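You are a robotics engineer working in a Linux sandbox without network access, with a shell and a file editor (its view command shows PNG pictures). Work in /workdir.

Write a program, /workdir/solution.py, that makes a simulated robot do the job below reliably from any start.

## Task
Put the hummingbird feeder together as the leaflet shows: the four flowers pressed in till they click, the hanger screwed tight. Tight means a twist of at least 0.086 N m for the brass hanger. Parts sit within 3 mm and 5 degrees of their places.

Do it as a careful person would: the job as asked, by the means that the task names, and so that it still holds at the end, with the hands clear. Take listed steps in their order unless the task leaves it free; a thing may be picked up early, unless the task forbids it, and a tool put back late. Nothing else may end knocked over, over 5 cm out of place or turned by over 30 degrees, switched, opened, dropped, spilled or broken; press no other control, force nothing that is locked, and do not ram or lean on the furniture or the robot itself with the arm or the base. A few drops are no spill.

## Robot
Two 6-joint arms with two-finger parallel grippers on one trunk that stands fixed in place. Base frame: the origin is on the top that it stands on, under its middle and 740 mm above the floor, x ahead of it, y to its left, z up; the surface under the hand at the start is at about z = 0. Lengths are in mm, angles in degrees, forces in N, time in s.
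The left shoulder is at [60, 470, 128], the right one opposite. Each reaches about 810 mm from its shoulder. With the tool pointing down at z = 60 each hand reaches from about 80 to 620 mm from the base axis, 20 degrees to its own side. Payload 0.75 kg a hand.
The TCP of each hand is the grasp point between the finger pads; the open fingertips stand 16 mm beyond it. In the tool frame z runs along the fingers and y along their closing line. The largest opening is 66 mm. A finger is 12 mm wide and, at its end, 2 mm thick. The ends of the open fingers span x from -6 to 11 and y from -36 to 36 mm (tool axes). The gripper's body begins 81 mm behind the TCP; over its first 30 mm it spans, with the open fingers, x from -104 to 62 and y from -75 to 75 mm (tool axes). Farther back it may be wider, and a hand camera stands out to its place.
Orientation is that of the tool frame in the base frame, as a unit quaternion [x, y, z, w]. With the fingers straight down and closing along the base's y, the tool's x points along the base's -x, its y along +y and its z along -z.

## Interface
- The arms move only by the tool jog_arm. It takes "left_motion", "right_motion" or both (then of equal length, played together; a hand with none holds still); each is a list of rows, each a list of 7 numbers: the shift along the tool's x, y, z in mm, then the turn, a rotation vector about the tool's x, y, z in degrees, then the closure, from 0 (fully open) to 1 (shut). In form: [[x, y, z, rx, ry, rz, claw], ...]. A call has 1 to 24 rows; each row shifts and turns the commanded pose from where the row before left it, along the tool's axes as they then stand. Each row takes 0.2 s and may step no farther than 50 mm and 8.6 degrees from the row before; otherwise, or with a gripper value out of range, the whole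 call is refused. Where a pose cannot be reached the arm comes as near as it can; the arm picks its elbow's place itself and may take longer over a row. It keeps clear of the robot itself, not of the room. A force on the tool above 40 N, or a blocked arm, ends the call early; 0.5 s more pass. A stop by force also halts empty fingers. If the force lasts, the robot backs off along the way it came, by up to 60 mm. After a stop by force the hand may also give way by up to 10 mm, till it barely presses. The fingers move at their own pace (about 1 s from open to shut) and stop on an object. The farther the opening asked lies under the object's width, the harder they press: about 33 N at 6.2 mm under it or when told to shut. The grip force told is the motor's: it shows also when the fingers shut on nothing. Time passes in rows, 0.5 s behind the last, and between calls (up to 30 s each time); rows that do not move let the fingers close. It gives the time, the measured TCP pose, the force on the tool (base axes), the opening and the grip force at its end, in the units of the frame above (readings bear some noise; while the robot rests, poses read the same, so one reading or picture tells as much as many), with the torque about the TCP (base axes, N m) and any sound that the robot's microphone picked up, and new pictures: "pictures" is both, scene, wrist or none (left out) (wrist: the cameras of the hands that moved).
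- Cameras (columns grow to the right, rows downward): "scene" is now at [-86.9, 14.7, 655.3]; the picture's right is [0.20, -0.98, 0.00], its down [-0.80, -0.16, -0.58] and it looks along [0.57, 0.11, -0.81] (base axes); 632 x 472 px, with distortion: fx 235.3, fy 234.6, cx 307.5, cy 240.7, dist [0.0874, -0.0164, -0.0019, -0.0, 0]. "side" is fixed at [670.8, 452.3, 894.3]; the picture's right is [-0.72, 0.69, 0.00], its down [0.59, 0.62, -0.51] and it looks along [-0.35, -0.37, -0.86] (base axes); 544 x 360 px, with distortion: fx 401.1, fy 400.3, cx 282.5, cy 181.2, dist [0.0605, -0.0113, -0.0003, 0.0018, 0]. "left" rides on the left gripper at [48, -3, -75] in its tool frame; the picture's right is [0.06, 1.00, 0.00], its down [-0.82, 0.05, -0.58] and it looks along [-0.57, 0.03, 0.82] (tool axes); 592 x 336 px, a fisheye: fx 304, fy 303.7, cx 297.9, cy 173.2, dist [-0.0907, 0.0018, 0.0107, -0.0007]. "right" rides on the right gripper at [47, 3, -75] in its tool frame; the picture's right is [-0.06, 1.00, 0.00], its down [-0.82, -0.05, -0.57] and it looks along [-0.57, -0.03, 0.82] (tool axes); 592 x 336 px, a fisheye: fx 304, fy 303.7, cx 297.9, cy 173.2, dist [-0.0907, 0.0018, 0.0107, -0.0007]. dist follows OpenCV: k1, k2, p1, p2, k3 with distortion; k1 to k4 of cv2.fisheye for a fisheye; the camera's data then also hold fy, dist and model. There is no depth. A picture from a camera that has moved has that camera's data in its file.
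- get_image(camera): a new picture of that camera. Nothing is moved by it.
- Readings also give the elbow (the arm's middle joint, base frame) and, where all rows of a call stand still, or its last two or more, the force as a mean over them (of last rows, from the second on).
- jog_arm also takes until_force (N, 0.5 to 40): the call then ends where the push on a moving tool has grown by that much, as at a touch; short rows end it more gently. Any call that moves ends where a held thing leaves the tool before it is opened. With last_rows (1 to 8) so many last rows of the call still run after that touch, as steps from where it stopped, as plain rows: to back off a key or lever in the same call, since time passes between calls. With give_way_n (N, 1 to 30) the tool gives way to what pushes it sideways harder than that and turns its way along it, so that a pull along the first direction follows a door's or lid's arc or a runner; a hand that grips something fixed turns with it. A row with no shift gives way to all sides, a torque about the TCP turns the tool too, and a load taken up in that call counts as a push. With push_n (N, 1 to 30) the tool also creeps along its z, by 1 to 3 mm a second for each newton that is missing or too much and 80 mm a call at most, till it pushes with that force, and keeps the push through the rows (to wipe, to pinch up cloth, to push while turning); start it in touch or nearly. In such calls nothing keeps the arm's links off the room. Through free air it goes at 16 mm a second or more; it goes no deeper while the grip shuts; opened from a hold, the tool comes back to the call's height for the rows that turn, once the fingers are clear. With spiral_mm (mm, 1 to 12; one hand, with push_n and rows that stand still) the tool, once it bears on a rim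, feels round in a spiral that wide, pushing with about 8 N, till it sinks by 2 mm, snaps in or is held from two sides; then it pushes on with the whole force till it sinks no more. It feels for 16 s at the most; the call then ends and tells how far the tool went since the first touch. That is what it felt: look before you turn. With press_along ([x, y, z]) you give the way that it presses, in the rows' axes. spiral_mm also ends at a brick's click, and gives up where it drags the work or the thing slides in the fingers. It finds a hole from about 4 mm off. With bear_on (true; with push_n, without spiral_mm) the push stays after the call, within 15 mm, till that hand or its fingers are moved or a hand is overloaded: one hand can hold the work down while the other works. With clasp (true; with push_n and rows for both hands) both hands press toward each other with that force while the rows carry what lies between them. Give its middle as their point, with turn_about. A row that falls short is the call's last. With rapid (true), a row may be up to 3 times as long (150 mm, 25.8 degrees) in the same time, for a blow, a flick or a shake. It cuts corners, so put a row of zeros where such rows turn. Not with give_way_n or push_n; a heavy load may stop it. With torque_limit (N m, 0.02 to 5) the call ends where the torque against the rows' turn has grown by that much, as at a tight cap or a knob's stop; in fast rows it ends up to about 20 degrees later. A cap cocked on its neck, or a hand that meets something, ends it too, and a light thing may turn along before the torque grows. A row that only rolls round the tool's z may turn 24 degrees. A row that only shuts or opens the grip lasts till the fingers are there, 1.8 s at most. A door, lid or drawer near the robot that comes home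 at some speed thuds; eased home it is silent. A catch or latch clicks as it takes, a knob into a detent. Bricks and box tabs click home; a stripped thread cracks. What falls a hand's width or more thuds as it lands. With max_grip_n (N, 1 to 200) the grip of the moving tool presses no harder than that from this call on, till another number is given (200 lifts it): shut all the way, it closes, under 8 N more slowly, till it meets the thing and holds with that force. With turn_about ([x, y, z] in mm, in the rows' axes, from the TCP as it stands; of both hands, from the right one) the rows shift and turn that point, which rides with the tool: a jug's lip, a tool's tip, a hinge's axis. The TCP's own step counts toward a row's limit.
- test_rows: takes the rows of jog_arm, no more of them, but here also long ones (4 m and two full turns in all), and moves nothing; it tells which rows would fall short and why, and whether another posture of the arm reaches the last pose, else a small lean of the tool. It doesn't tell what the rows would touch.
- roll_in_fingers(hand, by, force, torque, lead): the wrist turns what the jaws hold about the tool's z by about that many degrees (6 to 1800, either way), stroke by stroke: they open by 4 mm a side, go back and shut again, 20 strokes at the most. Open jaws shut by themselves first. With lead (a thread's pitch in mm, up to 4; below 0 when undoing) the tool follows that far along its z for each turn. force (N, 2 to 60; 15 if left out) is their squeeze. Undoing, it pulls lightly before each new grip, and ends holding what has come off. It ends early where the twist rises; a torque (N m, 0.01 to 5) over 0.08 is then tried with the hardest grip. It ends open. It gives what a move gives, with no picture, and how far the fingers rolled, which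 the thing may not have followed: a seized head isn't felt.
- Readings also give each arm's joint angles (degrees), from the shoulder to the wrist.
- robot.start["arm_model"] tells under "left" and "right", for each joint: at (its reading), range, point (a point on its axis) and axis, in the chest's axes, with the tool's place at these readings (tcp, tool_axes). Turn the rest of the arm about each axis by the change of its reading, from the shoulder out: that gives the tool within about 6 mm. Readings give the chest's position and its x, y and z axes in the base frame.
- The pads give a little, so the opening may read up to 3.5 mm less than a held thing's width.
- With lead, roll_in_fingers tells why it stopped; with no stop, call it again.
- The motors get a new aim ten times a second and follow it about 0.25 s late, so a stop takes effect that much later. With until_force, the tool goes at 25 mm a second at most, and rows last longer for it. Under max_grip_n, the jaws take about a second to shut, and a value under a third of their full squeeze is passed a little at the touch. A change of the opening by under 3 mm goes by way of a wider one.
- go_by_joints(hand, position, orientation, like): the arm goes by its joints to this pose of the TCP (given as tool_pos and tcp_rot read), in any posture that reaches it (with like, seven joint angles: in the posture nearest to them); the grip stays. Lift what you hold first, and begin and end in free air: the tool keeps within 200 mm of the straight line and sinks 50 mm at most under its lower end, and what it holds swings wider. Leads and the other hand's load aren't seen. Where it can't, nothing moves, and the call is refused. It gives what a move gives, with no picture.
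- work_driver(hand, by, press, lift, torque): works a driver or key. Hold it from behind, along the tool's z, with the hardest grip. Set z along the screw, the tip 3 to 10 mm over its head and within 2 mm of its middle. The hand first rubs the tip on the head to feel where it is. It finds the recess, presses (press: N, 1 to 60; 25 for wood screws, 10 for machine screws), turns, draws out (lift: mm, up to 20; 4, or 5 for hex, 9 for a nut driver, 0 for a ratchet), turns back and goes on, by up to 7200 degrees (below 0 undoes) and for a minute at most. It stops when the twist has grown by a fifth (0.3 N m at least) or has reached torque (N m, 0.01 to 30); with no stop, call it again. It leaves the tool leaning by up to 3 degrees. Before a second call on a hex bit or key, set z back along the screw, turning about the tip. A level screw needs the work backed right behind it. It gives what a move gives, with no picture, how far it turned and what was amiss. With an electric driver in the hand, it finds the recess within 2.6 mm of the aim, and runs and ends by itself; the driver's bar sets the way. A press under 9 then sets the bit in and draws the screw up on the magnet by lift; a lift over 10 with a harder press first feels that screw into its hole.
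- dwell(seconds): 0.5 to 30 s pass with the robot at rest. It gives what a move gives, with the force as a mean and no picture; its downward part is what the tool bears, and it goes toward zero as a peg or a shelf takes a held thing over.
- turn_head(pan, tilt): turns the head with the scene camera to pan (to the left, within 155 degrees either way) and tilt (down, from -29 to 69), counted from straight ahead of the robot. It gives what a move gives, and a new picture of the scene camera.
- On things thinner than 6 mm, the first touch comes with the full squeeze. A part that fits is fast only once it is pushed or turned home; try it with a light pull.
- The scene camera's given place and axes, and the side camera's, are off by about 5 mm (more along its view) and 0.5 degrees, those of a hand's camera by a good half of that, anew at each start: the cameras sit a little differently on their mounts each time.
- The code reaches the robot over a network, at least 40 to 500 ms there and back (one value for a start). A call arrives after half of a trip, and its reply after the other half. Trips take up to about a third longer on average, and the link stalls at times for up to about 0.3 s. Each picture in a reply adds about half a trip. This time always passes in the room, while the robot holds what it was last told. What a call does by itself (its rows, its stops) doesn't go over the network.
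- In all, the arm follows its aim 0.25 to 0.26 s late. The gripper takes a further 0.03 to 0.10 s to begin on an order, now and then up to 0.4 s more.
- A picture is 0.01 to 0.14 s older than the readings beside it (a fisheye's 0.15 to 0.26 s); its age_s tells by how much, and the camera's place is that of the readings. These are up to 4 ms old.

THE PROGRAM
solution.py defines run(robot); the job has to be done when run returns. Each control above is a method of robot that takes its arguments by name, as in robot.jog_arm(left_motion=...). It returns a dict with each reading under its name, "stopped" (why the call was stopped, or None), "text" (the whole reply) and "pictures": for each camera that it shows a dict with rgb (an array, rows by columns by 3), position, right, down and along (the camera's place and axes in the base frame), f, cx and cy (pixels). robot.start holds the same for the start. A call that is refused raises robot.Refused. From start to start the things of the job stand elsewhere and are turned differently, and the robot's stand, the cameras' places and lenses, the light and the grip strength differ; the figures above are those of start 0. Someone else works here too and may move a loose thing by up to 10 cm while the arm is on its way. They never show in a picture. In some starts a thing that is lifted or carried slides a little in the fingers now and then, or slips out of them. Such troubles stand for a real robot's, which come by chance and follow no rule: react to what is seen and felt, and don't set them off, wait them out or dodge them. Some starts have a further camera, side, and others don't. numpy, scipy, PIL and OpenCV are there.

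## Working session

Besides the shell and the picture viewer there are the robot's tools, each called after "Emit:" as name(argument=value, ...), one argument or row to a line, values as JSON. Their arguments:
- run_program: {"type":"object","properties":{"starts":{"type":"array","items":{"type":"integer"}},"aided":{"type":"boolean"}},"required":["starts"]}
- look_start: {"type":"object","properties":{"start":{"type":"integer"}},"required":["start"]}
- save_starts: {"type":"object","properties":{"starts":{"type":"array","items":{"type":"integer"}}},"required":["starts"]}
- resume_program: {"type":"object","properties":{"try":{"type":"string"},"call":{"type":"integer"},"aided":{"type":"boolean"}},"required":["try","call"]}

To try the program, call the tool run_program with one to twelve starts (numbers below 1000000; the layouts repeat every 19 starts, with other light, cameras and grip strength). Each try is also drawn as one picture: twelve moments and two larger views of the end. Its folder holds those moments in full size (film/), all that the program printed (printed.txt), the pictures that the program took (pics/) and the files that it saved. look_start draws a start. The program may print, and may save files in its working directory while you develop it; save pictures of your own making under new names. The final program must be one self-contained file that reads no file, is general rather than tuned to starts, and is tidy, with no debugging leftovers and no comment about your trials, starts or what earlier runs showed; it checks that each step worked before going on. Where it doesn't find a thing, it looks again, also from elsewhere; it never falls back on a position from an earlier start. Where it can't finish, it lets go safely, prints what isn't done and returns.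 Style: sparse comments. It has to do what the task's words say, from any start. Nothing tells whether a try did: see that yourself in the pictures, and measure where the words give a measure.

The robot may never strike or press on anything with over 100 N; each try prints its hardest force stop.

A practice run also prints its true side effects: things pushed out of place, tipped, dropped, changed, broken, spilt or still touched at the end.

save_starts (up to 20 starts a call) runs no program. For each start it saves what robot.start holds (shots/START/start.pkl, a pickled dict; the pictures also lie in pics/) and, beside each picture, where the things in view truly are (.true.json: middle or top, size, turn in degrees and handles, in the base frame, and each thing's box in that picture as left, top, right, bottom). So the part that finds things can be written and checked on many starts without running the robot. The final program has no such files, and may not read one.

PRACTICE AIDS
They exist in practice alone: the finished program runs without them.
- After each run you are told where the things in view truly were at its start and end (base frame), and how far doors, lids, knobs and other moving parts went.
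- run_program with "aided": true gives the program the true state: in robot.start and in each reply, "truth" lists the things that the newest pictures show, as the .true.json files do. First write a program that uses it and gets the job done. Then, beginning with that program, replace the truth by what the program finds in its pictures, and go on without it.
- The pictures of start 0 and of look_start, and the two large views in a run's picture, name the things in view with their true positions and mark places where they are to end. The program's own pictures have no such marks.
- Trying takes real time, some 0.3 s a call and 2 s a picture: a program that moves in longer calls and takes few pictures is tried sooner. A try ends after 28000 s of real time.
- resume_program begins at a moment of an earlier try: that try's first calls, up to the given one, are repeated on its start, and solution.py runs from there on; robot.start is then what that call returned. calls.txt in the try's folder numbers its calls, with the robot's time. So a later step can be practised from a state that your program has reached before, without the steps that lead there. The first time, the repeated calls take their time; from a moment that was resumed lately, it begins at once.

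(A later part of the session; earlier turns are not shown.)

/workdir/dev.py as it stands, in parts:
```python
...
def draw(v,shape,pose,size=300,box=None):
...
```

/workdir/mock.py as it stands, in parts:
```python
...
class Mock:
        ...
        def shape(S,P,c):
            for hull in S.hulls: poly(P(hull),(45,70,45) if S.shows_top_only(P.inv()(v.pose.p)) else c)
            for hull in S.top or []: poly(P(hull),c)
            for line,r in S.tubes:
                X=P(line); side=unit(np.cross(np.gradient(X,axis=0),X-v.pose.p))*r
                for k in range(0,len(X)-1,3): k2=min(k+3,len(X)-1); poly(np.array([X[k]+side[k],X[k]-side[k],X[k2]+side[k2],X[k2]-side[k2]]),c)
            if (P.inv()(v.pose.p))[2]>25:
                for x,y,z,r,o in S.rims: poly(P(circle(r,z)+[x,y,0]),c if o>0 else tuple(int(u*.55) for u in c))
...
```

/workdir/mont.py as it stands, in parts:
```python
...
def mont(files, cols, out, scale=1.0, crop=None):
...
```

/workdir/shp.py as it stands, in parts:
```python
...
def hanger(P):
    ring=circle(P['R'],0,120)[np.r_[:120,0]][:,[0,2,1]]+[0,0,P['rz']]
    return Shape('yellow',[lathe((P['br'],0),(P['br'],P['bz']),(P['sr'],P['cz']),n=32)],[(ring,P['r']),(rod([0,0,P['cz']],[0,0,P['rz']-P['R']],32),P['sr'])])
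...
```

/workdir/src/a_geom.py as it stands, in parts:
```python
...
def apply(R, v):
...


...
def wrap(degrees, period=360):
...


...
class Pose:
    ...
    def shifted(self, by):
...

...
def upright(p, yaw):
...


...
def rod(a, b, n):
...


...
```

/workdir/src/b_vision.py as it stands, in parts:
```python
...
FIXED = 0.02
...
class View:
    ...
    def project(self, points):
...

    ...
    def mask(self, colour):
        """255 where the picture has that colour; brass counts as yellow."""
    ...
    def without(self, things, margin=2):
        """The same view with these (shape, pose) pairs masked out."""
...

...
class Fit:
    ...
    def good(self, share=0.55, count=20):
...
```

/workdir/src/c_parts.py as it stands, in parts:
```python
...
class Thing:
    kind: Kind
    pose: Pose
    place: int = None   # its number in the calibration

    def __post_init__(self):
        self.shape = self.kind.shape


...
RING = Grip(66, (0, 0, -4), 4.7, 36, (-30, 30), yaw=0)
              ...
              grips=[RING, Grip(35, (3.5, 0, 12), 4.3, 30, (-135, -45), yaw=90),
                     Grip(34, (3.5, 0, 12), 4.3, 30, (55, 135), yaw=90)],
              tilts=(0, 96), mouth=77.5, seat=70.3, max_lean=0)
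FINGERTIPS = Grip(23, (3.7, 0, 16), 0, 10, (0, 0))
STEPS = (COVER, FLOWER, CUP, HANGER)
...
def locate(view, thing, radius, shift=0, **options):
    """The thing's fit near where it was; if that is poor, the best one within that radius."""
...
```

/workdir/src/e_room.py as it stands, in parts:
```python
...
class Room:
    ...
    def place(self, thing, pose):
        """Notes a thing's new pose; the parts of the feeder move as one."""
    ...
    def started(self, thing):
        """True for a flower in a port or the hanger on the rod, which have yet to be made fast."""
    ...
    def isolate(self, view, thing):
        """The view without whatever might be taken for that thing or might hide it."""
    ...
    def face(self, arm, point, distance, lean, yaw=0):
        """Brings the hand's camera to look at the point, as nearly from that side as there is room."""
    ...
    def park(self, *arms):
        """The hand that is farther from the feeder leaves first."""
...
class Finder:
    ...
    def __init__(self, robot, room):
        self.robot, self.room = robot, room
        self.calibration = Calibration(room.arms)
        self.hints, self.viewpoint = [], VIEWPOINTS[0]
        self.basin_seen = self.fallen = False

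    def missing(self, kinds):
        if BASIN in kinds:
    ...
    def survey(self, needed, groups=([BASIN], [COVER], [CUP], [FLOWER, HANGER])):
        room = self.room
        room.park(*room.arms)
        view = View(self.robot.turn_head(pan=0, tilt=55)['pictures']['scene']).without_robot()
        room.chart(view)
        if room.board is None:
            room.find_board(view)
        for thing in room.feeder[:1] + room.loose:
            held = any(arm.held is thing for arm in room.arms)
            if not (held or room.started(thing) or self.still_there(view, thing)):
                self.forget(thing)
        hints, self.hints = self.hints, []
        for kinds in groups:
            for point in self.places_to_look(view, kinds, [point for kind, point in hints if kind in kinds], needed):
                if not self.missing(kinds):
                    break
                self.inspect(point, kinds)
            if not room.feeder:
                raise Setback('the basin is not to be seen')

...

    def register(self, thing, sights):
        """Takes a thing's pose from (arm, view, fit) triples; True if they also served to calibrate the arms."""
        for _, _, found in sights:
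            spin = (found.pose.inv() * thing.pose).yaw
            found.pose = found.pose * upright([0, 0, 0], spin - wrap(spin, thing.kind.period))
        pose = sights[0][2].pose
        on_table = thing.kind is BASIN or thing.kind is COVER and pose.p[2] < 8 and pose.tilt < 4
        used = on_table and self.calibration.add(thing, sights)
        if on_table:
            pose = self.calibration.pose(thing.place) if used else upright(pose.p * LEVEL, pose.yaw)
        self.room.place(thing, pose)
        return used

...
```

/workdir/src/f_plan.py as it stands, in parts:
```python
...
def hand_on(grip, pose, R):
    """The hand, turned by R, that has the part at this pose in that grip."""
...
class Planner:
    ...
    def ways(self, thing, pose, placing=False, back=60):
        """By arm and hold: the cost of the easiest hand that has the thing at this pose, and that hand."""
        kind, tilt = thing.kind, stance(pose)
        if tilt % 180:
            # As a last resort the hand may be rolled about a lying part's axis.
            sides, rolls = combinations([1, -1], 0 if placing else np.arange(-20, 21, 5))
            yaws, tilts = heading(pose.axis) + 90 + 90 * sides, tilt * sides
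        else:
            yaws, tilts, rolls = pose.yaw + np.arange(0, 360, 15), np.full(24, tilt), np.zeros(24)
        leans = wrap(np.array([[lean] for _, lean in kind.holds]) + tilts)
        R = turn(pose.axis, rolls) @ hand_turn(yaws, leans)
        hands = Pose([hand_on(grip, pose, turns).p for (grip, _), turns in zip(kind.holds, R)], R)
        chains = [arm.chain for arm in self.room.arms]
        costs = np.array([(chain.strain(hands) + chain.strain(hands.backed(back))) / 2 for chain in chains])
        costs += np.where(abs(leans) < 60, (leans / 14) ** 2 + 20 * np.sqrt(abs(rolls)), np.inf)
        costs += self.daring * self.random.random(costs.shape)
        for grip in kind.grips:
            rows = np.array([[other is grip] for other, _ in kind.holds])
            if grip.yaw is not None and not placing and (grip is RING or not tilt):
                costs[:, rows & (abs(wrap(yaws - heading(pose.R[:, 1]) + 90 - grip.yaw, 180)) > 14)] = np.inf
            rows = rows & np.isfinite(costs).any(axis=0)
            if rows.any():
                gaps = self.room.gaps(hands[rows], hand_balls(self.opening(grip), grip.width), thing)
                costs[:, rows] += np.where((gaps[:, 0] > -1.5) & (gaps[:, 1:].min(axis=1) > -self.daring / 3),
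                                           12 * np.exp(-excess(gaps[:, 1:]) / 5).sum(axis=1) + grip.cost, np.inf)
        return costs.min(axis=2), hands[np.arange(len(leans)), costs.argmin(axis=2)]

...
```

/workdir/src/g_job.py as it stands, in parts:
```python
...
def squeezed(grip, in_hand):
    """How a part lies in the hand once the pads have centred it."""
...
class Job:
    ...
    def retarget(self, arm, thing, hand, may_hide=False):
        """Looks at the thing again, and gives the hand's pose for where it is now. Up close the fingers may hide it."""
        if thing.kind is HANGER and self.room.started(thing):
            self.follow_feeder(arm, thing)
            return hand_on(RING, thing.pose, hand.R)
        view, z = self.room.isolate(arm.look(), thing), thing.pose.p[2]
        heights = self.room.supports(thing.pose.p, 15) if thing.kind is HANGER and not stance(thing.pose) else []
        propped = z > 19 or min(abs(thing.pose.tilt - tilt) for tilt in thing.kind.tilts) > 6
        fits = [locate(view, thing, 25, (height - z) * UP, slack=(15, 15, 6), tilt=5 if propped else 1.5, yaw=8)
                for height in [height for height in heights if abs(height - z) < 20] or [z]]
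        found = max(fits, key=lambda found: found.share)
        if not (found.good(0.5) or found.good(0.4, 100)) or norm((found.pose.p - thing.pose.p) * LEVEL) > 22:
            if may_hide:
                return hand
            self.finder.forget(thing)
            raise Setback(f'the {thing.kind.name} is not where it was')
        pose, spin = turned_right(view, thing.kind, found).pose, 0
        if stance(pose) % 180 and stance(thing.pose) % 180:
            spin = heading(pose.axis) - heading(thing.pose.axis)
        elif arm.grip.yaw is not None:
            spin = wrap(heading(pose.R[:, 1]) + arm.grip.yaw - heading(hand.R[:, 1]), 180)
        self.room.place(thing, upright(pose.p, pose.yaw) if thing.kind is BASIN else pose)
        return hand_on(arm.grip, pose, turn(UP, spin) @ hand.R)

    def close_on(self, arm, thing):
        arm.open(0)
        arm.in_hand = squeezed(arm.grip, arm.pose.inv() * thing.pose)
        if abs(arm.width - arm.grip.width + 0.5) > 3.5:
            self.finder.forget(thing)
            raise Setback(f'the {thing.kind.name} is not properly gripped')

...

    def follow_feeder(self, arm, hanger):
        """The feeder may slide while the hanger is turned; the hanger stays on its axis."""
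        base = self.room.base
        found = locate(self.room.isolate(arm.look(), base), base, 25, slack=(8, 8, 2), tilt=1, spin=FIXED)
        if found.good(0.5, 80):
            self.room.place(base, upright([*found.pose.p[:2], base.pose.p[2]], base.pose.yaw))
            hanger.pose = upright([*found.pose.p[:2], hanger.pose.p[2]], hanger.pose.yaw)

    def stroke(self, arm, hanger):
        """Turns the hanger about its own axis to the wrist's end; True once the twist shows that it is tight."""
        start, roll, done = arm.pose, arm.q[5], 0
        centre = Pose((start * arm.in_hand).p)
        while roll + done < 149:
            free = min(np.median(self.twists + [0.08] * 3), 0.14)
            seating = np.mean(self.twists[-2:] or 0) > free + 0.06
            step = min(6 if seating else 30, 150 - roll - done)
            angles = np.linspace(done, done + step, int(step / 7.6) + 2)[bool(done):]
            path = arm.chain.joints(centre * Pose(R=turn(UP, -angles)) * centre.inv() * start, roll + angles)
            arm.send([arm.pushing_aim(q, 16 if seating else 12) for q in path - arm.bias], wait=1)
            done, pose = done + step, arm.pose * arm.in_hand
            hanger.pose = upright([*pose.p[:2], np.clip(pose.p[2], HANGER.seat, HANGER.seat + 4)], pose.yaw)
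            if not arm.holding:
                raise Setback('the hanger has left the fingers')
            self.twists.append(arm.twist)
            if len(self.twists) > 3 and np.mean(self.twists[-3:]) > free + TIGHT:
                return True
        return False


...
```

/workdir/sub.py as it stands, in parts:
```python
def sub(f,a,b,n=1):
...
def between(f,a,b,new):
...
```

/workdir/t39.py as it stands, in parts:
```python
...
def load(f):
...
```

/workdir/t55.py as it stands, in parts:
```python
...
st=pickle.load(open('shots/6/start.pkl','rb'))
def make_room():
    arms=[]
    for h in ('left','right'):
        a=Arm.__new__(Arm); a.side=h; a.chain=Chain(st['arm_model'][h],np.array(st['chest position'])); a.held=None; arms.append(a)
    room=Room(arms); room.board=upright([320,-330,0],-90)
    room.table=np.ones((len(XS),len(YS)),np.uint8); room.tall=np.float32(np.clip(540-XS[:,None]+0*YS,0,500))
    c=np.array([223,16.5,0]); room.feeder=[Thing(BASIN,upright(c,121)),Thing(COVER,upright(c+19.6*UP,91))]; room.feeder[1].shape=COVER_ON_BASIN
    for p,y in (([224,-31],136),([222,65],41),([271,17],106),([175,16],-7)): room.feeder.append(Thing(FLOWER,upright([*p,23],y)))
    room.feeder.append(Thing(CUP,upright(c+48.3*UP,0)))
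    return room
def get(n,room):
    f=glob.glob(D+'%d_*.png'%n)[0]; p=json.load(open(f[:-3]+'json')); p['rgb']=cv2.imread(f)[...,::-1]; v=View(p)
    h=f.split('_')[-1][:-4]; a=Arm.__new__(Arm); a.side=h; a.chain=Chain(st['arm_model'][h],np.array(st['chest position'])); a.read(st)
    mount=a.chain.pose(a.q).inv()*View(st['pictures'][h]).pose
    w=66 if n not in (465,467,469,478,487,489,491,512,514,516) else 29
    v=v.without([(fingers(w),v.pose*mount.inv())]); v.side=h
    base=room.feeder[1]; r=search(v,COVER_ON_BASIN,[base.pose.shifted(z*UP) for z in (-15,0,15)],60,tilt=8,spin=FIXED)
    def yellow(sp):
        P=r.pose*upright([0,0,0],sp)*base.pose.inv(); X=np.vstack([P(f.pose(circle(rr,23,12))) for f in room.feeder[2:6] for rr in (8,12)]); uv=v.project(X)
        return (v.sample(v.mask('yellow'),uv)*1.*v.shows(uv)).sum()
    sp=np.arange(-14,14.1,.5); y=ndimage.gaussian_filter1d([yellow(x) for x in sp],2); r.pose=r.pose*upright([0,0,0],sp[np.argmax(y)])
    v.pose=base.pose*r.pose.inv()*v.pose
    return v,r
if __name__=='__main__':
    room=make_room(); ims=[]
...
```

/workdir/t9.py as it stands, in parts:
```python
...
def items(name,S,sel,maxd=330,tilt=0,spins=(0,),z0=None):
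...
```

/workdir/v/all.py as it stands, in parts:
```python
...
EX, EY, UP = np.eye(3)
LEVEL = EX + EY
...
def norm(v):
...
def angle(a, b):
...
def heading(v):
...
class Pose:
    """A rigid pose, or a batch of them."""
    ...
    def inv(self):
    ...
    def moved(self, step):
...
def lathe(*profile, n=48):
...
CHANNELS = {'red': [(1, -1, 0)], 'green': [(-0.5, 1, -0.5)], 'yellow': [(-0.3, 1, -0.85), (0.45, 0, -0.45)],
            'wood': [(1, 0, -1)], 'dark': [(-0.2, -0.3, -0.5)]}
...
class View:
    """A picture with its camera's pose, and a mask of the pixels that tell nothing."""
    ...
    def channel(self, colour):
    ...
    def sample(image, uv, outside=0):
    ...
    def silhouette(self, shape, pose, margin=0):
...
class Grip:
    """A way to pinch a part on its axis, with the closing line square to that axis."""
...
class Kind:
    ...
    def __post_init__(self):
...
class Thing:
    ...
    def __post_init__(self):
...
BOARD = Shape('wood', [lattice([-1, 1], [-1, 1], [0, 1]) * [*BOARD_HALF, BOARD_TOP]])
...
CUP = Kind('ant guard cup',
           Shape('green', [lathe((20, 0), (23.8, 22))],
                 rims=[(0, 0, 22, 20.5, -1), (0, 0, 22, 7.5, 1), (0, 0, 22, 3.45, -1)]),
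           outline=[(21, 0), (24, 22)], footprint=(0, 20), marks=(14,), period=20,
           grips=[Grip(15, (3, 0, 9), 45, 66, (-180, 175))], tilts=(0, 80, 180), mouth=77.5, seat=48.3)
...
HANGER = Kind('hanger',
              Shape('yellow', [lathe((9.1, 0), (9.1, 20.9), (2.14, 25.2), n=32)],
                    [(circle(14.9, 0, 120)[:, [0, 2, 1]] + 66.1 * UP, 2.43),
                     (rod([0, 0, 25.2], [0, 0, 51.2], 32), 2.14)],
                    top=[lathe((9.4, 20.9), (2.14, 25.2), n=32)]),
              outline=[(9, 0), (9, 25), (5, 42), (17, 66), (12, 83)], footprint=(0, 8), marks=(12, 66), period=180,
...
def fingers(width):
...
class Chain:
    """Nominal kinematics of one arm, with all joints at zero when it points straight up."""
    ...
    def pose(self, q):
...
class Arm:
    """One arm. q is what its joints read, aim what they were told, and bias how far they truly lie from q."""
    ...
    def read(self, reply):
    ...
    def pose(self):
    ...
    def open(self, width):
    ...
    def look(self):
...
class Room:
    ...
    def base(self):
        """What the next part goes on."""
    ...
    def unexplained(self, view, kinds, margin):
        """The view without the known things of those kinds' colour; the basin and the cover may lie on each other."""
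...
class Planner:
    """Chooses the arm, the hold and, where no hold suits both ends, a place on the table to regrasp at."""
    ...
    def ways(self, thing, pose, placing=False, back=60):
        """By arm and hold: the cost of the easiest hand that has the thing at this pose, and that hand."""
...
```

View /workdir/v/s.png

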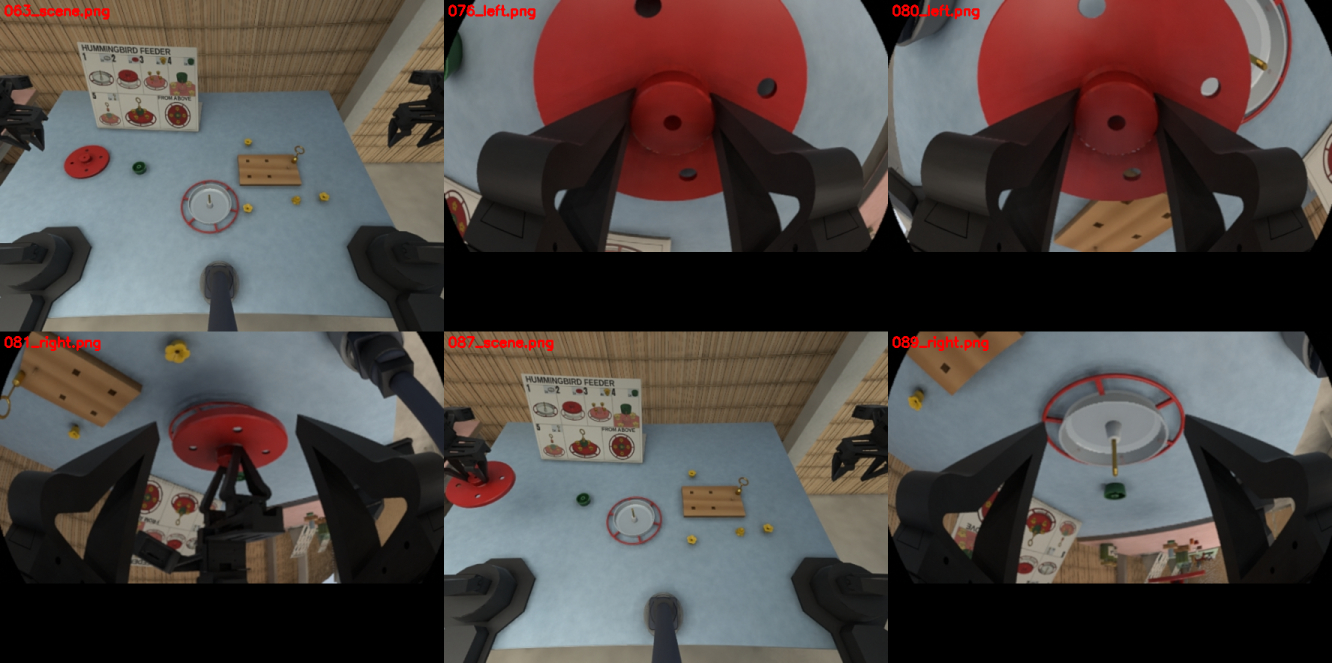

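```bash
cd /workdir && sed -n 1,17p src/b_vision.py && sed -n '/^class Pose/,/^def upright/p' src/a_geom.py | grep -v '^$' && cat > t56.py <<'E'
from t55 import *
room=make_room(); ims=[]
for n in (338,342,405,475,484,501,528,530,535,537,592,346):
    v,r=get(n,room); rest=room.unexplained(v,[HANGER],2); col=rest.mask('yellow')&~rest.hidden
    blind=rest.without([(CUP.shape,room.feeder[-1].pose)]).hidden|v.robot
    E=np.uint8(np.where(col,255,np.where(blind,128,0))); c=v.project(np.array([223,16,45.])); s=260/200; M=np.array([[s,0,130-s*c[0]],[0,s,130-s*c[1]]])
    im=cv2.cvtColor(cv2.warpAffine(E,M,(260,260)),cv2.COLOR_GRAY2BGR); cv2.putText(im,str(n),(3,14),0,.5,(0,0,255),1); ims.append(im)
mont(ims,6,'v/s.png',1)
E
python t56.py
```

```text
# ---------------------------------------------------------------- pictures

# Linear colour measures; the least of them falls off where a part of that colour ends.
CHANNELS = {'red': [(1, -1, 0)], 'green': [(-0.5, 1, -0.5)], 'yellow': [(-0.3, 1, -0.85), (0.45, 0, -0.45)],
            'wood': [(1, 0, -1)], 'dark': [(-0.2, -0.3, -0.5)]}
FIXED = 0.02


def disc(size):
    return cv2.getStructuringElement(cv2.MORPH_ELLIPSE, (size, size))


def large_patches(mask, area):
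    _, labels, stats, _ = cv2.connectedComponentsWithStats(np.uint8(mask))
    large = stats[:, cv2.CC_STAT_AREA] > area
class Pose:
    """A rigid pose, or a batch of them."""
    def __init__(self, p=(0, 0, 0), R=np.eye(3)):
        self.p, self.R = np.asarray(p, float), np.asarray(R, float)
        if self.p.shape[:-1] != self.R.shape[:-2]:
            batch = np.broadcast_shapes(self.p.shape[:-1], self.R.shape[:-2])
            self.p, self.R = np.broadcast_to(self.p, batch + (3,)), np.broadcast_to(self.R, batch + (3, 3))
    def __len__(self):
        return len(self.p)
    def __getitem__(self, index):
        return Pose(self.p[index], self.R[index])
    def __mul__(self, other):
        return Pose(apply(self.R, other.p) + self.p, self.R @ other.R)
    def __call__(self, points):
        points = np.asarray(points, float)
        return points @ transpose(self.R) + (self.p[..., None, :] if points.ndim > 1 else self.p)
    def inv(self):
        return Pose(-apply(transpose(self.R), self.p), transpose(self.R))
    def shifted(self, by):
        return Pose(self.p + by, self.R)
    def backed(self, by):
        return self.shifted(-by * self.axis)
    def error_to(self, other):
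        return np.concatenate([other.p - self.p, log(other.R @ transpose(self.R))], axis=-1)
    def moved(self, step):
        return Pose(self.p + step[..., :3], exp(step[..., 3:]) @ self.R)
    @property
    def axis(self):
        return self.R[..., 2]
    @property
    def yaw(self):
        return heading(self.R[..., 0])
    @property
    def tilt(self):
        return angle(self.axis, UP)
def upright(p, yaw):
```

View /workdir/v/s.png

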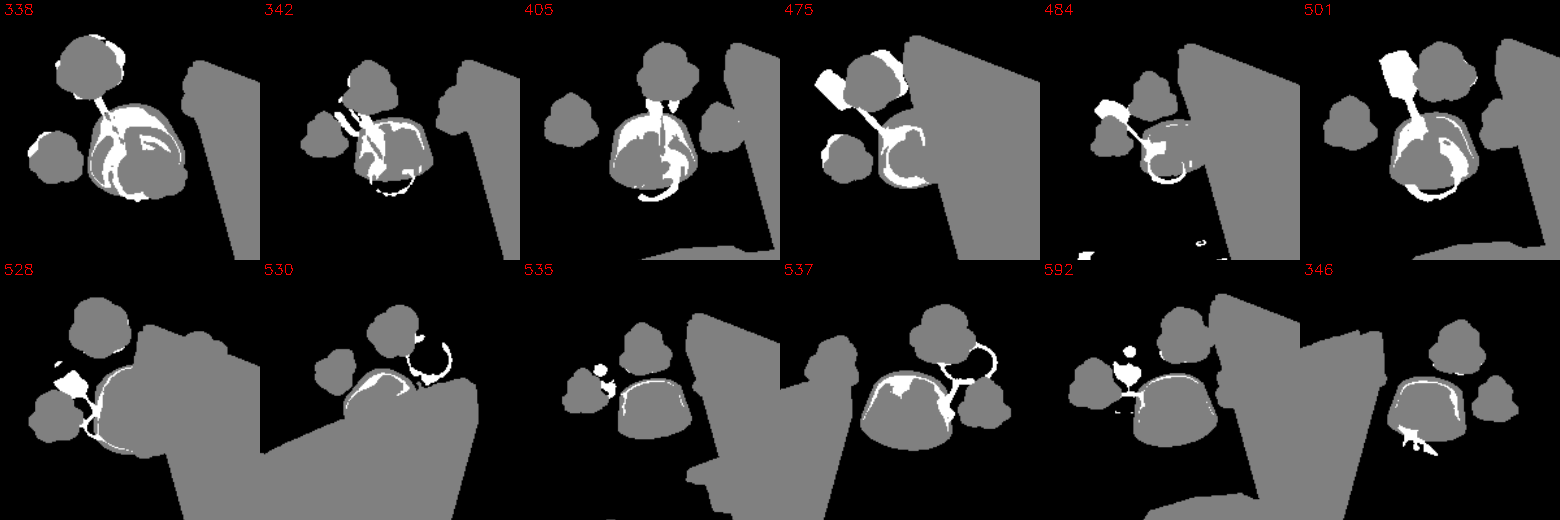

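```bash
cd /workdir && cat > t56.py <<'E'
from t55 import *
import os
room=make_room()
NS=(338,342,344,346,405,407,463,465,467,469,475,478,484,487,489,491,501,509,512,514,516,528,530,535,537,592)
if not os.path.exists('v/cams.pkl'): pickle.dump({n:get(n,room)[0].pose.__dict__ for n in NS},open('v/cams.pkl','wb'))
CAMS=pickle.load(open('v/cams.pkl','rb'))
def view_of(n):
    f=glob.glob(D+'%d_*.png'%n)[0]; p=json.load(open(f[:-3]+'json')); p['rgb']=cv2.imread(f)[...,::-1]; v=View(p)
    h=f.split('_')[-1][:-4]; a=Arm.__new__(Arm); a.side=h; a.chain=Chain(st['arm_model'][h],np.array(st['chest position'])); a.read(st)
    mount=a.chain.pose(a.q).inv()*View(st['pictures'][h]).pose
    v=v.without([(fingers(66 if n not in (465,467,469,478,487,489,491,512,514,516) else 29),v.pose*mount.inv())]); v.pose=Pose(**CAMS[n]); v.n=n
    return v
def crop(v,E,n):
    c=v.project(np.array([223,16,45.])); s=200/180; M=np.array([[s,0,100-s*c[0]],[0,s,100-s*c[1]]])
    im=cv2.cvtColor(cv2.warpAffine(np.uint8(np.clip(E,0,1)*255),M,(200,200)),cv2.COLOR_GRAY2BGR); cv2.putText(im,str(n),(3,14),0,.5,(0,0,255),1); return im
if __name__=='__main__':
    ims=[]
    for k in range(3):
      for n in (338,342,405,501,528,535,537):
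        v=view_of(n); r,g,b=np.moveaxis(v.rgb/v.light,-1,0)
        E=[v.channel('yellow')/.15,np.minimum(g-.35*r-.45*b,.5*(r-b))/.12,np.minimum(np.minimum(g-.4*r-.2*b,r-.8*g-.1*b),r-b)/.12][k]
        ims.append(crop(v,E,n))
    mont(ims,7,'v/s.png',1)
E
python t56.py
```

```text
(no output)
```

View /workdir/v/s.png

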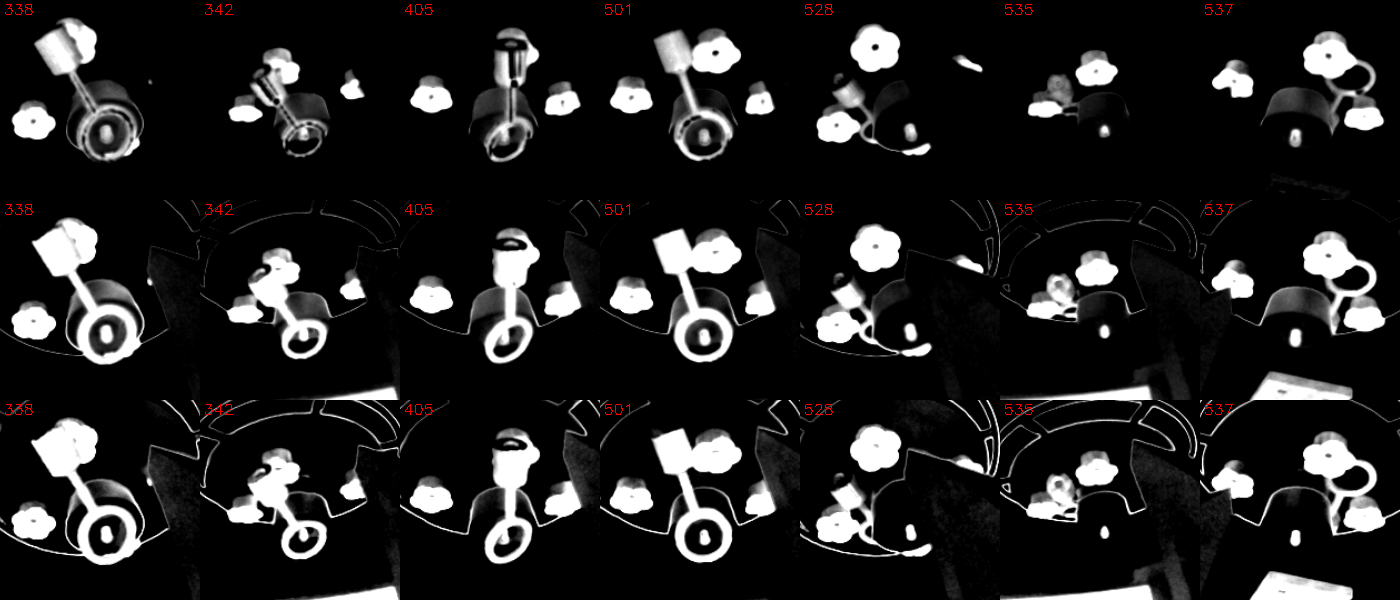

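```bash
cd /workdir && cat > t57.py <<'E'
from t56 import *
CHANNELS['brass']=[(-0.35,1,-0.45),(0.5,0,-0.5)]
SKELETON=np.vstack([HANGER.shape.tubes[0][0][::8],HANGER.shape.tubes[1][0][2::5],lathe((5.5,4),(5.5,17),n=6)])-HANGER.shape.middle
def triangulate(views,room,random):
    maps=[]
    for view in views:
        brass=np.clip(view.channel('brass')/0.05,0,2)-1
        rest=room.unexplained(view,[HANGER],2).without([(BOARD,room.board)])
        cup=view.silhouette(CUP.shape,room.feeder[-1].pose)>0
        maps.append(np.float32(np.where(rest.hidden,0,np.where(cup,np.maximum(brass,-.2),brass))))
    n=60000
    poses=Pose(room.base.pose(random.uniform([-100,-100,-10],[100,100,70],(n,3))),Rotation.random(n,random).as_matrix())
    for spread in np.geomspace(6,0.4,24):
        pts=poses(SKELETON)
        score=sum(np.hstack([view.sample(cv2.GaussianBlur(image,(0,0),1+.6*spread),view.project(p)).mean(axis=1) for p in np.array_split(pts,len(pts)//30000+1)]) for view,image in zip(views,maps))/len(views)
        best=poses[np.argsort(-score)[:400]]
        poses=best[np.arange(4000)//10].moved(random.normal(size=(4000,6))*spread*[1,1,1,.04,.04,.04]*(np.arange(4000)%10>0)[:,None]*random.random((4000,1)))
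    return best[0]*Pose(-HANGER.shape.middle),score.max()
if __name__=='__main__':
  ims=[]
  for ns in ((338,405,346,463),(342,407),(475,484,501,487),(475,501),(509,512),(528,530,535,537,592),(528,537),(530,592)):
    views=[view_of(n) for n in ns]
    for seed in range(3):
        t0=time.time(); P,s=triangulate(views,room,np.random.default_rng(seed))
        print(ns,'%.1fs'%(time.time()-t0),'mid',P(HANGER.shape.middle).round(1),'tilt %.0f head %.0f ring %.0f score %.2f'%(P.tilt,heading(P.axis),angle(P.R[:,1],UP),s),flush=True)
    for v in views[:3]:
        im=draw(v,HANGER.shape,P,200,(*v.project(P(HANGER.shape.middle)),150)); cv2.putText(im,str(v.n),(3,14),0,.5,(255,255,255),1); ims.append(im)
  mont(ims,7,'v/s.png',1)
E
OMP_NUM_THREADS=1 python t57.py
```

```text
(338, 405, 346, 463) 1.6s mid [224.1 -13.2  70.7] tilt 67 head 96 ring 34 score 0.56
(338, 405, 346, 463) 1.5s mid [224.  -13.2  70.7] tilt 68 head 96 ring 34 score 0.56
(338, 405, 346, 463) 1.4s mid [223.9 -13.1  70.7] tilt 67 head 97 ring 145 score 0.57
(342, 407) 0.9s mid [229.2 -30.8  69.3] tilt 105 head 88 ring 81 score 0.60
(342, 407) 0.7s mid [229.2 -30.8  69.3] tilt 105 head 88 ring 81 score 0.60
(342, 407) 0.7s mid [229.2 -30.8  69.2] tilt 105 head 88 ring 81 score 0.60
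(475, 484, 501, 487) 1.3s mid [237.4 -15.3  63.3] tilt 56 head 119 ring 146 score 0.56
(475, 484, 501, 487) 1.3s mid [237.3 -15.5  63.4] tilt 56 head 118 ring 146 score 0.56
(475, 484, 501, 487) 1.4s mid [237.3 -15.4  63.3] tilt 56 head 118 ring 146 score 0.56
(475, 501) 0.7s mid [242.5   1.1  16.4] tilt 45 head -91 ring 78 score 0.62
(475, 501) 0.7s mid [242.7   1.2  16.1] tilt 45 head -91 ring 77 score 0.62
(475, 501) 0.7s mid [241.8 -31.5  43.2] tilt 123 head 77 ring 58 score 0.66
(509, 512) 0.7s mid [237.5 -11.7  63.1] tilt 52 head 121 ring 138 score 0.90
(509, 512) 0.8s mid [237.5 -11.8  63.2] tilt 52 head 121 ring 138 score 0.90
(509, 512) 0.7s mid [237.5 -11.8  63.2] tilt 52 head 121 ring 138 score 0.90
(528, 530, 535, 537, 592) 1.6s mid [251.3   8.9  39.1] tilt 122 head 91 ring 73 score 0.36
(528, 530, 535, 537, 592) 1.6s mid [249.1  20.3  40.5] tilt 96 head 97 ring 172 score 0.43
(528, 530, 535, 537, 592) 1.6s mid [251.4   9.   39. ] tilt 122 head 91 ring 73 score 0.36
(528, 537) 0.7s mid [253.3  10.7  33.6] tilt 33 head -118 ring 108 score 0.43
(528, 537) 0.8s mid [255.7  17.8  25. ] tilt 34 head -116 ring 69 score 0.46
(528, 537) 0.7s mid [253.1  10.5  33.6] tilt 33 head -117 ring 73 score 0.44
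(530, 592) 0.7s mid [253.   -6.4  53.6] tilt 46 head -81 ring 72 score 0.43
(530, 592) 0.8s mid [248.4  10.7  37.2] tilt 124 head 105 ring 131 score 0.47
(530, 592) 0.7s mid [250.7  11.5  39.2] tilt 120 head 100 ring 116 score 0.45
```

View /workdir/v/s.png

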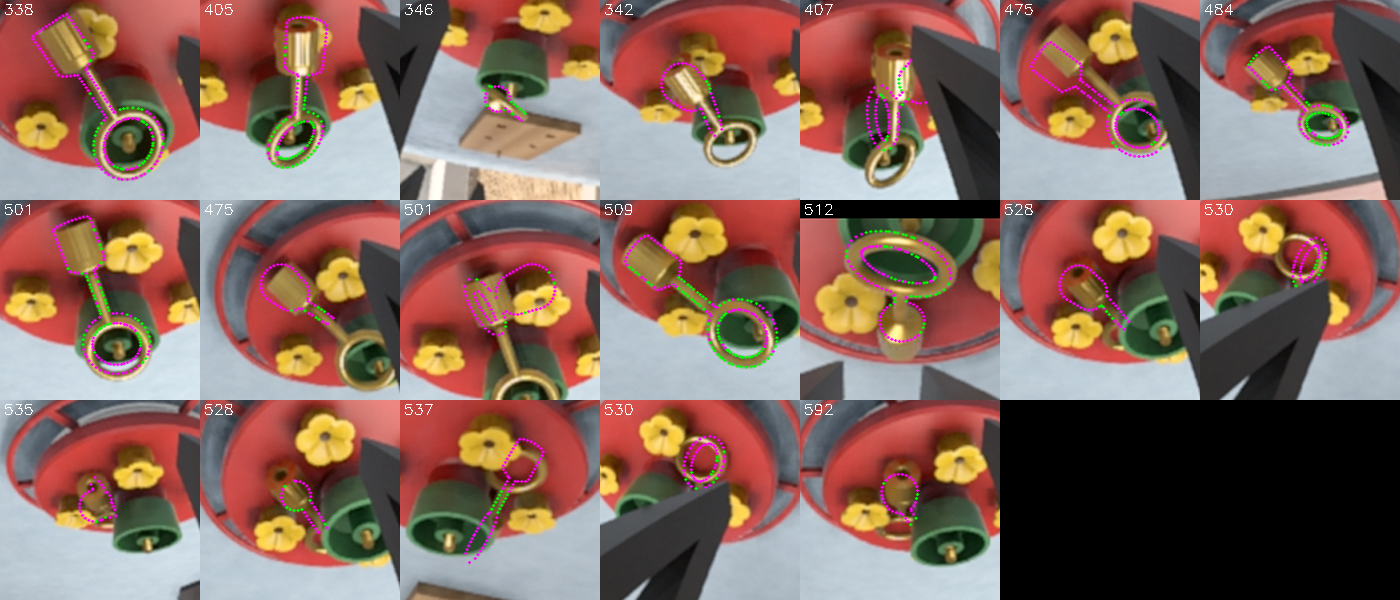

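```bash
cd /workdir && cat > t57.py <<'E'
from t56 import *
CHANNELS['brass']=[(-0.35,1,-0.45),(0.5,0,-0.5)]
SKELETON=np.vstack([HANGER.shape.tubes[0][0][::8],HANGER.shape.tubes[1][0][2::5],lathe((5.5,4),(5.5,17),n=6)])-HANGER.shape.middle
def triangulate(views,room,random):
    maps=[]
    for view in views:
        brass=np.clip(view.channel('brass')/0.05,0,2)-1
        rest=room.unexplained(view,[HANGER],2).without([(BOARD,room.board)])
        cup=view.silhouette(CUP.shape,room.feeder[-1].pose)>0
        maps.append(np.float32(np.where(rest.hidden,0,np.where(cup,np.maximum(brass,-.2),brass))))
    n=20000
    poses=Pose(room.base.pose(random.uniform([-100,-100,-10],[100,100,70],(n,3))),Rotation.random(n,random).as_matrix())
    for keep,spread in zip(np.geomspace(800,20,40).astype(int),np.geomspace(8,0.4,40)):
        pts=poses(SKELETON)
        score=np.mean([view.sample(cv2.GaussianBlur(image,(0,0),1+.5*spread),view.project(pts)).mean(axis=1) for view,image in zip(views,maps)],axis=0)
        score-=((norm((pts-room.base.pose.p)*LEVEL)<72)&(pts[...,2]<30)|(pts[...,2]<-2)).mean(axis=1)
        leaders=np.argmax(score.reshape(-1,10),axis=1)+np.arange(0,len(score),10)
        leaders=leaders[np.argsort(-score[leaders])[:keep]]
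        steps=random.normal(size=(keep,10,6))*spread*[1,1,1,.05,.05,.05]*np.linspace(0,1,10)[:,None]
        poses=poses[np.repeat(leaders,10)].moved(steps.reshape(-1,6))
    return poses[0]*Pose(-HANGER.shape.middle),score.max()
if __name__=='__main__':
  out={}
  for ns in ((338,405,346,463),(342,407,346),(475,484,501,487),(509,512),(528,530,535,537,592),(528,537),(530,592),(528,537,592,530)):
    views=[view_of(n) for n in ns]
    for seed in range(3):
        t0=time.time(); P,s=triangulate(views,room,np.random.default_rng(seed)); out[ns]=P
        print(ns,'%.1fs'%(time.time()-t0),'mid',P(HANGER.shape.middle).round(1),'tilt %.0f head %.0f ring %.0f score %.2f'%(P.tilt,heading(P.axis),angle(P.R[:,1],UP),s),flush=True)
  pickle.dump({k:v.__dict__ for k,v in out.items()},open('v/fallen.pkl','wb'))
E
OMP_NUM_THREADS=1 python t57.py
cat > t58.py <<'E'
from t56 import *
F=pickle.load(open('v/fallen.pkl','rb')); pl=Planner(room)
HANGER.grips+=[Grip(11,(3.5,0,11),18.2,30,(-135,-45)),Grip(11.1,(3.5,0,11),18.2,30,(45,135))]; HANGER.__post_init__()
for ns in ((338,405,346,463),(509,512),(528,530,535,537,592)):
  for dar in (0,6,15):
    pl.daring=dar; t=Thing(HANGER,Pose(**F[ns])); room.loose=[t]; c,h=pl.ways(t,t.pose); o=[]
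    for k in range(2):
        for g in HANGER.grips:
            r=[i for i,(gg,l) in enumerate(HANGER.holds) if gg is g]; i=r[np.argmin(c[k,r])]
            if np.isfinite(c[k,i]): o.append('%s g%.1f lean%d cost%.0f'%('LR'[k],g.height,HANGER.holds[i][1],c[k,i]))
    print(ns[0],'daring',dar,o)
E
python t58.py
```

```text
(338, 405, 346, 463) 1.1s mid [223.9 -13.3  70.8] tilt 68 head 97 ring 144 score 0.57
(338, 405, 346, 463) 1.1s mid [223.8 -12.5  71. ] tilt 68 head 96 ring 146 score 0.57
(338, 405, 346, 463) 1.2s mid [223.9 -12.3  70.8] tilt 68 head 96 ring 148 score 0.57
(342, 407, 346) 1.0s mid [226.9 -11.9  73. ] tilt 72 head 103 ring 32 score 0.65
(342, 407, 346) 0.9s mid [227.  -11.9  72.9] tilt 72 head 103 ring 31 score 0.65
(342, 407, 346) 0.8s mid [226.4 -11.6  73.1] tilt 72 head 102 ring 31 score 0.65
(475, 484, 501, 487) 1.1s mid [237.4 -14.9  63. ] tilt 56 head 119 ring 146 score 0.56
(475, 484, 501, 487) 1.2s mid [237.2 -15.3  63.4] tilt 56 head 119 ring 146 score 0.56
(475, 484, 501, 487) 1.2s mid [237.5 -15.   62.7] tilt 56 head 119 ring 35 score 0.56
(509, 512) 0.7s mid [237.9 -11.4  63.3] tilt 52 head 121 ring 139 score 0.89
(509, 512) 0.7s mid [238.3 -10.6  63.1] tilt 51 head 118 ring 40 score 0.89
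(509, 512) 0.7s mid [238.2 -11.1  63.3] tilt 51 head 118 ring 40 score 0.89
(528, 530, 535, 537, 592) 1.3s mid [249.   20.5  40.6] tilt 95 head 97 ring 11 score 0.42
(528, 530, 535, 537, 592) 1.3s mid [252.  -20.8  61.5] tilt 47 head -93 ring 129 score 0.22
(528, 530, 535, 537, 592) 1.2s mid [248.2  23.2  41.7] tilt 91 head 99 ring 50 score 0.22
(528, 537) 0.7s mid [243.5  -3.8  66.2] tilt 150 head 64 ring 108 score 0.32
(528, 537) 0.7s mid [247.3 -14.   63.8] tilt 133 head 83 ring 70 score 0.36
(528, 537) 0.7s mid [243.9  29.9  43.2] tilt 81 head 114 ring 85 score 0.27
(530, 592) 0.8s mid [249.5  20.8  41.4] tilt 98 head 99 ring 10 score 0.44
(530, 592) 0.7s mid [255.1 -18.6  63.5] tilt 44 head -83 ring 109 score 0.38
(530, 592) 0.7s mid [256.5 -24.3  61.1] tilt 128 head 100 ring 86 score 0.37
(528, 537, 592, 530) 1.2s mid [249.   20.5  40.8] tilt 97 head 97 ring 171 score 0.43
(528, 537, 592, 530) 1.2s mid [252.3 -21.6  62.3] tilt 46 head -93 ring 129 score 0.22
(528, 537, 592, 530) 1.2s mid [249.3  20.3  40.6] tilt 97 head 98 ring 8 score 0.42
338 daring 0 ['L g35.0 lean-70 cost7', 'L g11.0 lean-65 cost3', 'L g11.1 lean45 cost77', 'R g35.0 lean-70 cost9', 'R g34.0 lean75 cost7', 'R g11.0 lean-70 cost5', 'R g11.1 lean70 cost3']
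338 daring 6 ['L g35.0 lean-70 cost8', 'L g11.0 lean-60 cost4', 'L g11.1 lean45 cost82', 'R g35.0 lean-65 cost10', 'R g34.0 lean80 cost9', 'R g11.0 lean-70 cost5', 'R g11.1 lean60 cost4']
338 daring 15 ['L g35.0 lean-65 cost12', 'L g11.0 lean-70 cost5', 'L g11.1 lean45 cost91', 'R g35.0 lean-65 cost10', 'R g34.0 lean90 cost10', 'R g11.0 lean-55 cost7', 'R g11.1 lean65 cost8']
509 daring 0 ['L g35.0 lean-55 cost9', 'R g35.0 lean-60 cost10', 'R g34.0 lean60 cost10', 'R g11.0 lean-95 cost128', 'R g11.1 lean100 cost117']
509 daring 6 ['L g35.0 lean-55 cost13', 'R g35.0 lean-50 cost13', 'R g34.0 lean60 cost10', 'R g11.0 lean-95 cost77', 'R g11.1 lean100 cost37']
509 daring 15 ['L g35.0 lean-55 cost11', 'L g11.0 lean-45 cost20', 'R g35.0 lean-75 cost15', 'R g34.0 lean75 cost19', 'R g11.0 lean-45 cost22', 'R g11.1 lean80 cost26']
528 daring 0 []
528 daring 6 ['R g11.0 lean-110 cost49', 'R g11.1 lean120 cost51']
528 daring 15 ['L g11.0 lean-100 cost47', 'L g11.1 lean95 cost146', 'R g11.0 lean-95 cost48', 'R g11.1 lean110 cost43']
```

```bash
cd /workdir && cat sub.py && python - <<'E'
from sub import *
sub('src/b_vision.py',"""'wood': [(1, 0, -1)], 'dark': [(-0.2, -0.3, -0.5)]}""","""'brass': [(-0.35, 1, -0.45), (0.5, 0, -0.5)], 'wood': [(1, 0, -1)], 'dark': [(-0.2, -0.3, -0.5)]}""")
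sub('src/c_parts.py',"""    place: int = None   # its number in the calibration
""","""    place: int = None   # its number in the calibration
    riding: bool = False    # it lies on the feeder, and its pose is known against that
""")
sub('src/c_parts.py',"""                     Grip(34, (3.5, 0, 12), 4.3, 30, (55, 135), yaw=90)],
""","""                     Grip(34, (3.5, 0, 12), 4.3, 30, (55, 135), yaw=90),
                     Grip(11, (3.5, 0, 11), 18, 32, (-125, -55), cost=8),
                     Grip(11, (3.5, 0, 11), 18, 32, (55, 125), cost=8)],
""")
sub('src/c_parts.py',"""FINGERTIPS = ""","""HANGER_CORE = np.vstack([HANGER.shape.tubes[0][0][::8], rod(27 * UP, 49 * UP, 6), lathe((5.5, 4), (5.5, 17), n=6)])
FINGERTIPS = """)
open('src/c_parts.py','a').write('''

def triangulate(evidence, spots, core, random):
    """The pose that lays the core's points best on the (view, image) pairs, found from the likeliest spots, and its score."""
    def support(points, blur):
        return np.mean([view.sample(cv2.GaussianBlur(image, (0, 0), blur), view.project(points)).reshape(len(points), -1)
                        for view, image in evidence], axis=(0, 2))

    middle, n = core.mean(axis=0), 30000
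    spots = spots[np.argsort(-support(spots, 2))[:150]]
    R = Rotation.from_quat(random.normal(size=(n, 4))).as_matrix()
    poses = Pose(random.choice(spots, n) - apply(R, random.choice(core - middle, n)), R)
    for keep, spread in zip(np.geomspace(1500, 20, 40).astype(int), np.geomspace(6, 0.4, 40)):
        scores = support(poses(core - middle), 1 + spread / 3).reshape(-1, 10)
        leaders = (np.argmax(scores, axis=1) + 10 * np.arange(len(scores)))[np.argsort(-scores.max(axis=1))[:keep]]
        steps = random.normal(size=(keep, 10, 6)) * np.outer(np.linspace(0, spread, 10), [1] * 3 + [0.05] * 3)
        poses = poses[np.repeat(leaders, 10)].moved(steps.reshape(-1, 6))
    return poses[0] * Pose(-middle), scores.max()
''')
sub('src/e_room.py',"""        self.basin_seen = self.fallen = False
""","""        self.basin_seen = self.fallen = False
        self.random = np.random.default_rng(0)
""")
sub('src/e_room.py',"""        for kinds in groups:
            for point in self.places""","""        for kinds in groups:
            if self.fallen and needed is HANGER and HANGER in self.missing(kinds):
                self.look_over_feeder()
            for point in self.places""")
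sub('src/e_room.py',"""    def register(self, thing, sights):""",'''    def look_over_feeder(self):
        """A hanger that has fallen among the flowers is half hidden and needs views from all round."""
        room, evidence = self.room, []
        for arm in room.arms:
            for yaw, lean in ((-45, 15), (0, -10), (45, 15)):
                room.face(arm, room.base.pose(25 * UP), 250, lean, yaw)
                evidence.append(self.brass_in(arm.look()))
            room.park(arm)
        spots = room.base.pose(self.random.uniform([-110, -110, -15], [110, 110, 110], (30000, 3)))
        pose, score = triangulate(evidence, spots, HANGER_CORE, self.random)
        if score > 0.3:
            room.loose.append(Thing(HANGER, pose, riding=True))

    def brass_in(self, view):
        """The view set right by the feeder, and an image that is 1 on stray brass, 0 where some may hide, else -1."""
        room, base = self.room, self.room.base
        found = locate(room.isolate(view, base), base, 25, slack=8, tilt=1, spin=FIXED)
        if found.good(0.5, 80):
            view.pose = base.pose * found.pose.inv() * view.pose
        rest = room.unexplained(view, [HANGER], 3).without([(BOARD, room.board)] if room.board is not None else [])
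        behind_cup = view.silhouette(CUP.shape, room.feeder[-1].pose) > 0
        brass = np.clip(view.channel('brass') / 0.05 - 1, np.where(behind_cup, -0.2, -1), 1)
        return view, np.float32(brass * (rest.hidden == 0))

    def register(self, thing, sights):''')
sub('src/f_plan.py',"""                costs[:, rows & (abs(wrap(yaws - heading(pose.R[:, 1]) + 90 - grip.yaw, 180)) > 14)] = np.inf""",
"""                costs[:, rows & (abs(wrap(angle(R[..., 1], pose.R[:, 1]) - grip.yaw, 180)) > 14)] = np.inf""")
sub('src/g_job.py',"""        if thing.kind is HANGER and self.room.started(thing):
            self.follow_feeder(arm, thing)
            return hand_on(RING, thing.pose, hand.R)""","""        if thing.riding or thing.kind is HANGER and self.room.started(thing):
            self.follow_feeder(arm, thing)
            return hand_on(arm.grip, thing.pose, hand.R)""")
between('src/g_job.py',"    def follow_feeder(self, arm, hanger):","    def stroke(",'''    def follow_feeder(self, arm, hanger):
        """Finds the feeder anew; the hanger goes with it, on its axis once it is on the rod."""
        base = self.room.base
        found = locate(self.room.isolate(arm.look(), base), base, 25, slack=(8, 8, 2), tilt=1, spin=FIXED)
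        if found.good(0.5, 80):
            shift = (found.pose.p - base.pose.p) * LEVEL
            on_axis = upright([*found.pose.p[:2], hanger.pose.p[2]], hanger.pose.yaw)
            hanger.pose = hanger.pose.shifted(shift) if hanger.riding else on_axis
            self.room.place(base, base.pose.shifted(shift))

''')
sub('src/g_job.py',"""        arm.in_hand = squeezed(arm.grip, arm.pose.inv() * thing.pose)
""","""        arm.in_hand, thing.riding = squeezed(arm.grip, arm.pose.inv() * thing.pose), False
""")
E
sed -n '/^def angle/,/^def swing/p' src/a_geom.py; sed -n '/def follow_feeder/,/def stroke/p' src/g_job.py; diff src/f_plan.py old/src_023/f_plan.py
```

```text
def sub(f,a,b,n=1):
    f=f if '/' in f or '.' in f else [g for g in __import__('glob').glob('/workdir/src/%s_*.py'%f)][0]
    s=open(f).read(); assert s.count(a)>=1,(f,a); assert n==0 or s.count(a)==n,(f,a,s.count(a)); open(f,'w').write(s.replace(a,b))
def between(f,a,b,new):
    f=[g for g in __import__('glob').glob('/workdir/src/%s_*.py'%f)][0]
    s=open(f).read(); assert s.count(a)==1,(f,a,s.count(a)); i=s.index(a); j=s.index(b,i+1) if b else len(s); open(f,'w').write(s[:i]+new+s[j:])
def angle(a, b):
    return arccos((unit(a) * unit(b)).sum(axis=-1))


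def swing(a, b):
    def follow_feeder(self, arm, hanger):
        """The feeder may slide while the hanger is turned; the hanger stays on its axis."""
        base = self.room.base
        found = locate(self.room.isolate(arm.look(), base), base, 25, slack=(8, 8, 2), tilt=1, spin=FIXED)
        if found.good(0.5, 80):
            self.room.place(base, upright([*found.pose.p[:2], base.pose.p[2]], base.pose.yaw))
            hanger.pose = upright([*found.pose.p[:2], hanger.pose.p[2]], hanger.pose.yaw)

    def stroke(self, arm, hanger):
47c47
<                 costs[:, rows & (abs(wrap(angle(R[..., 1], pose.R[:, 1]) - grip.yaw, 180)) > 14)] = np.inf
---
>                 costs[:, rows & (abs(wrap(yaws - heading(pose.R[:, 1]) + 90 - grip.yaw, 180)) > 14)] = np.infTraceback (most recent call last):
  File "<stdin>", line 74, in <module>
  File "/workdir/sub.py", line 5, in between
    f=[g for g in __import__('glob').glob('/workdir/src/%s_*.py'%f)][0]
      ~~~~~~~~~~~~~~~~~~~~~~~~~~~~~~~~~~~~~~~~~~~~~~~~~~~~~~~~~~~~~~^^^
IndexError: list index out of range
```

Emit:
save_starts(
  starts=[3103],
)

```text
shots/3103: start.pkl, pics/000_scene.true.json, pics/000_right.true.json, pics/000_left.true.json, pics/000_side.true.json
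```

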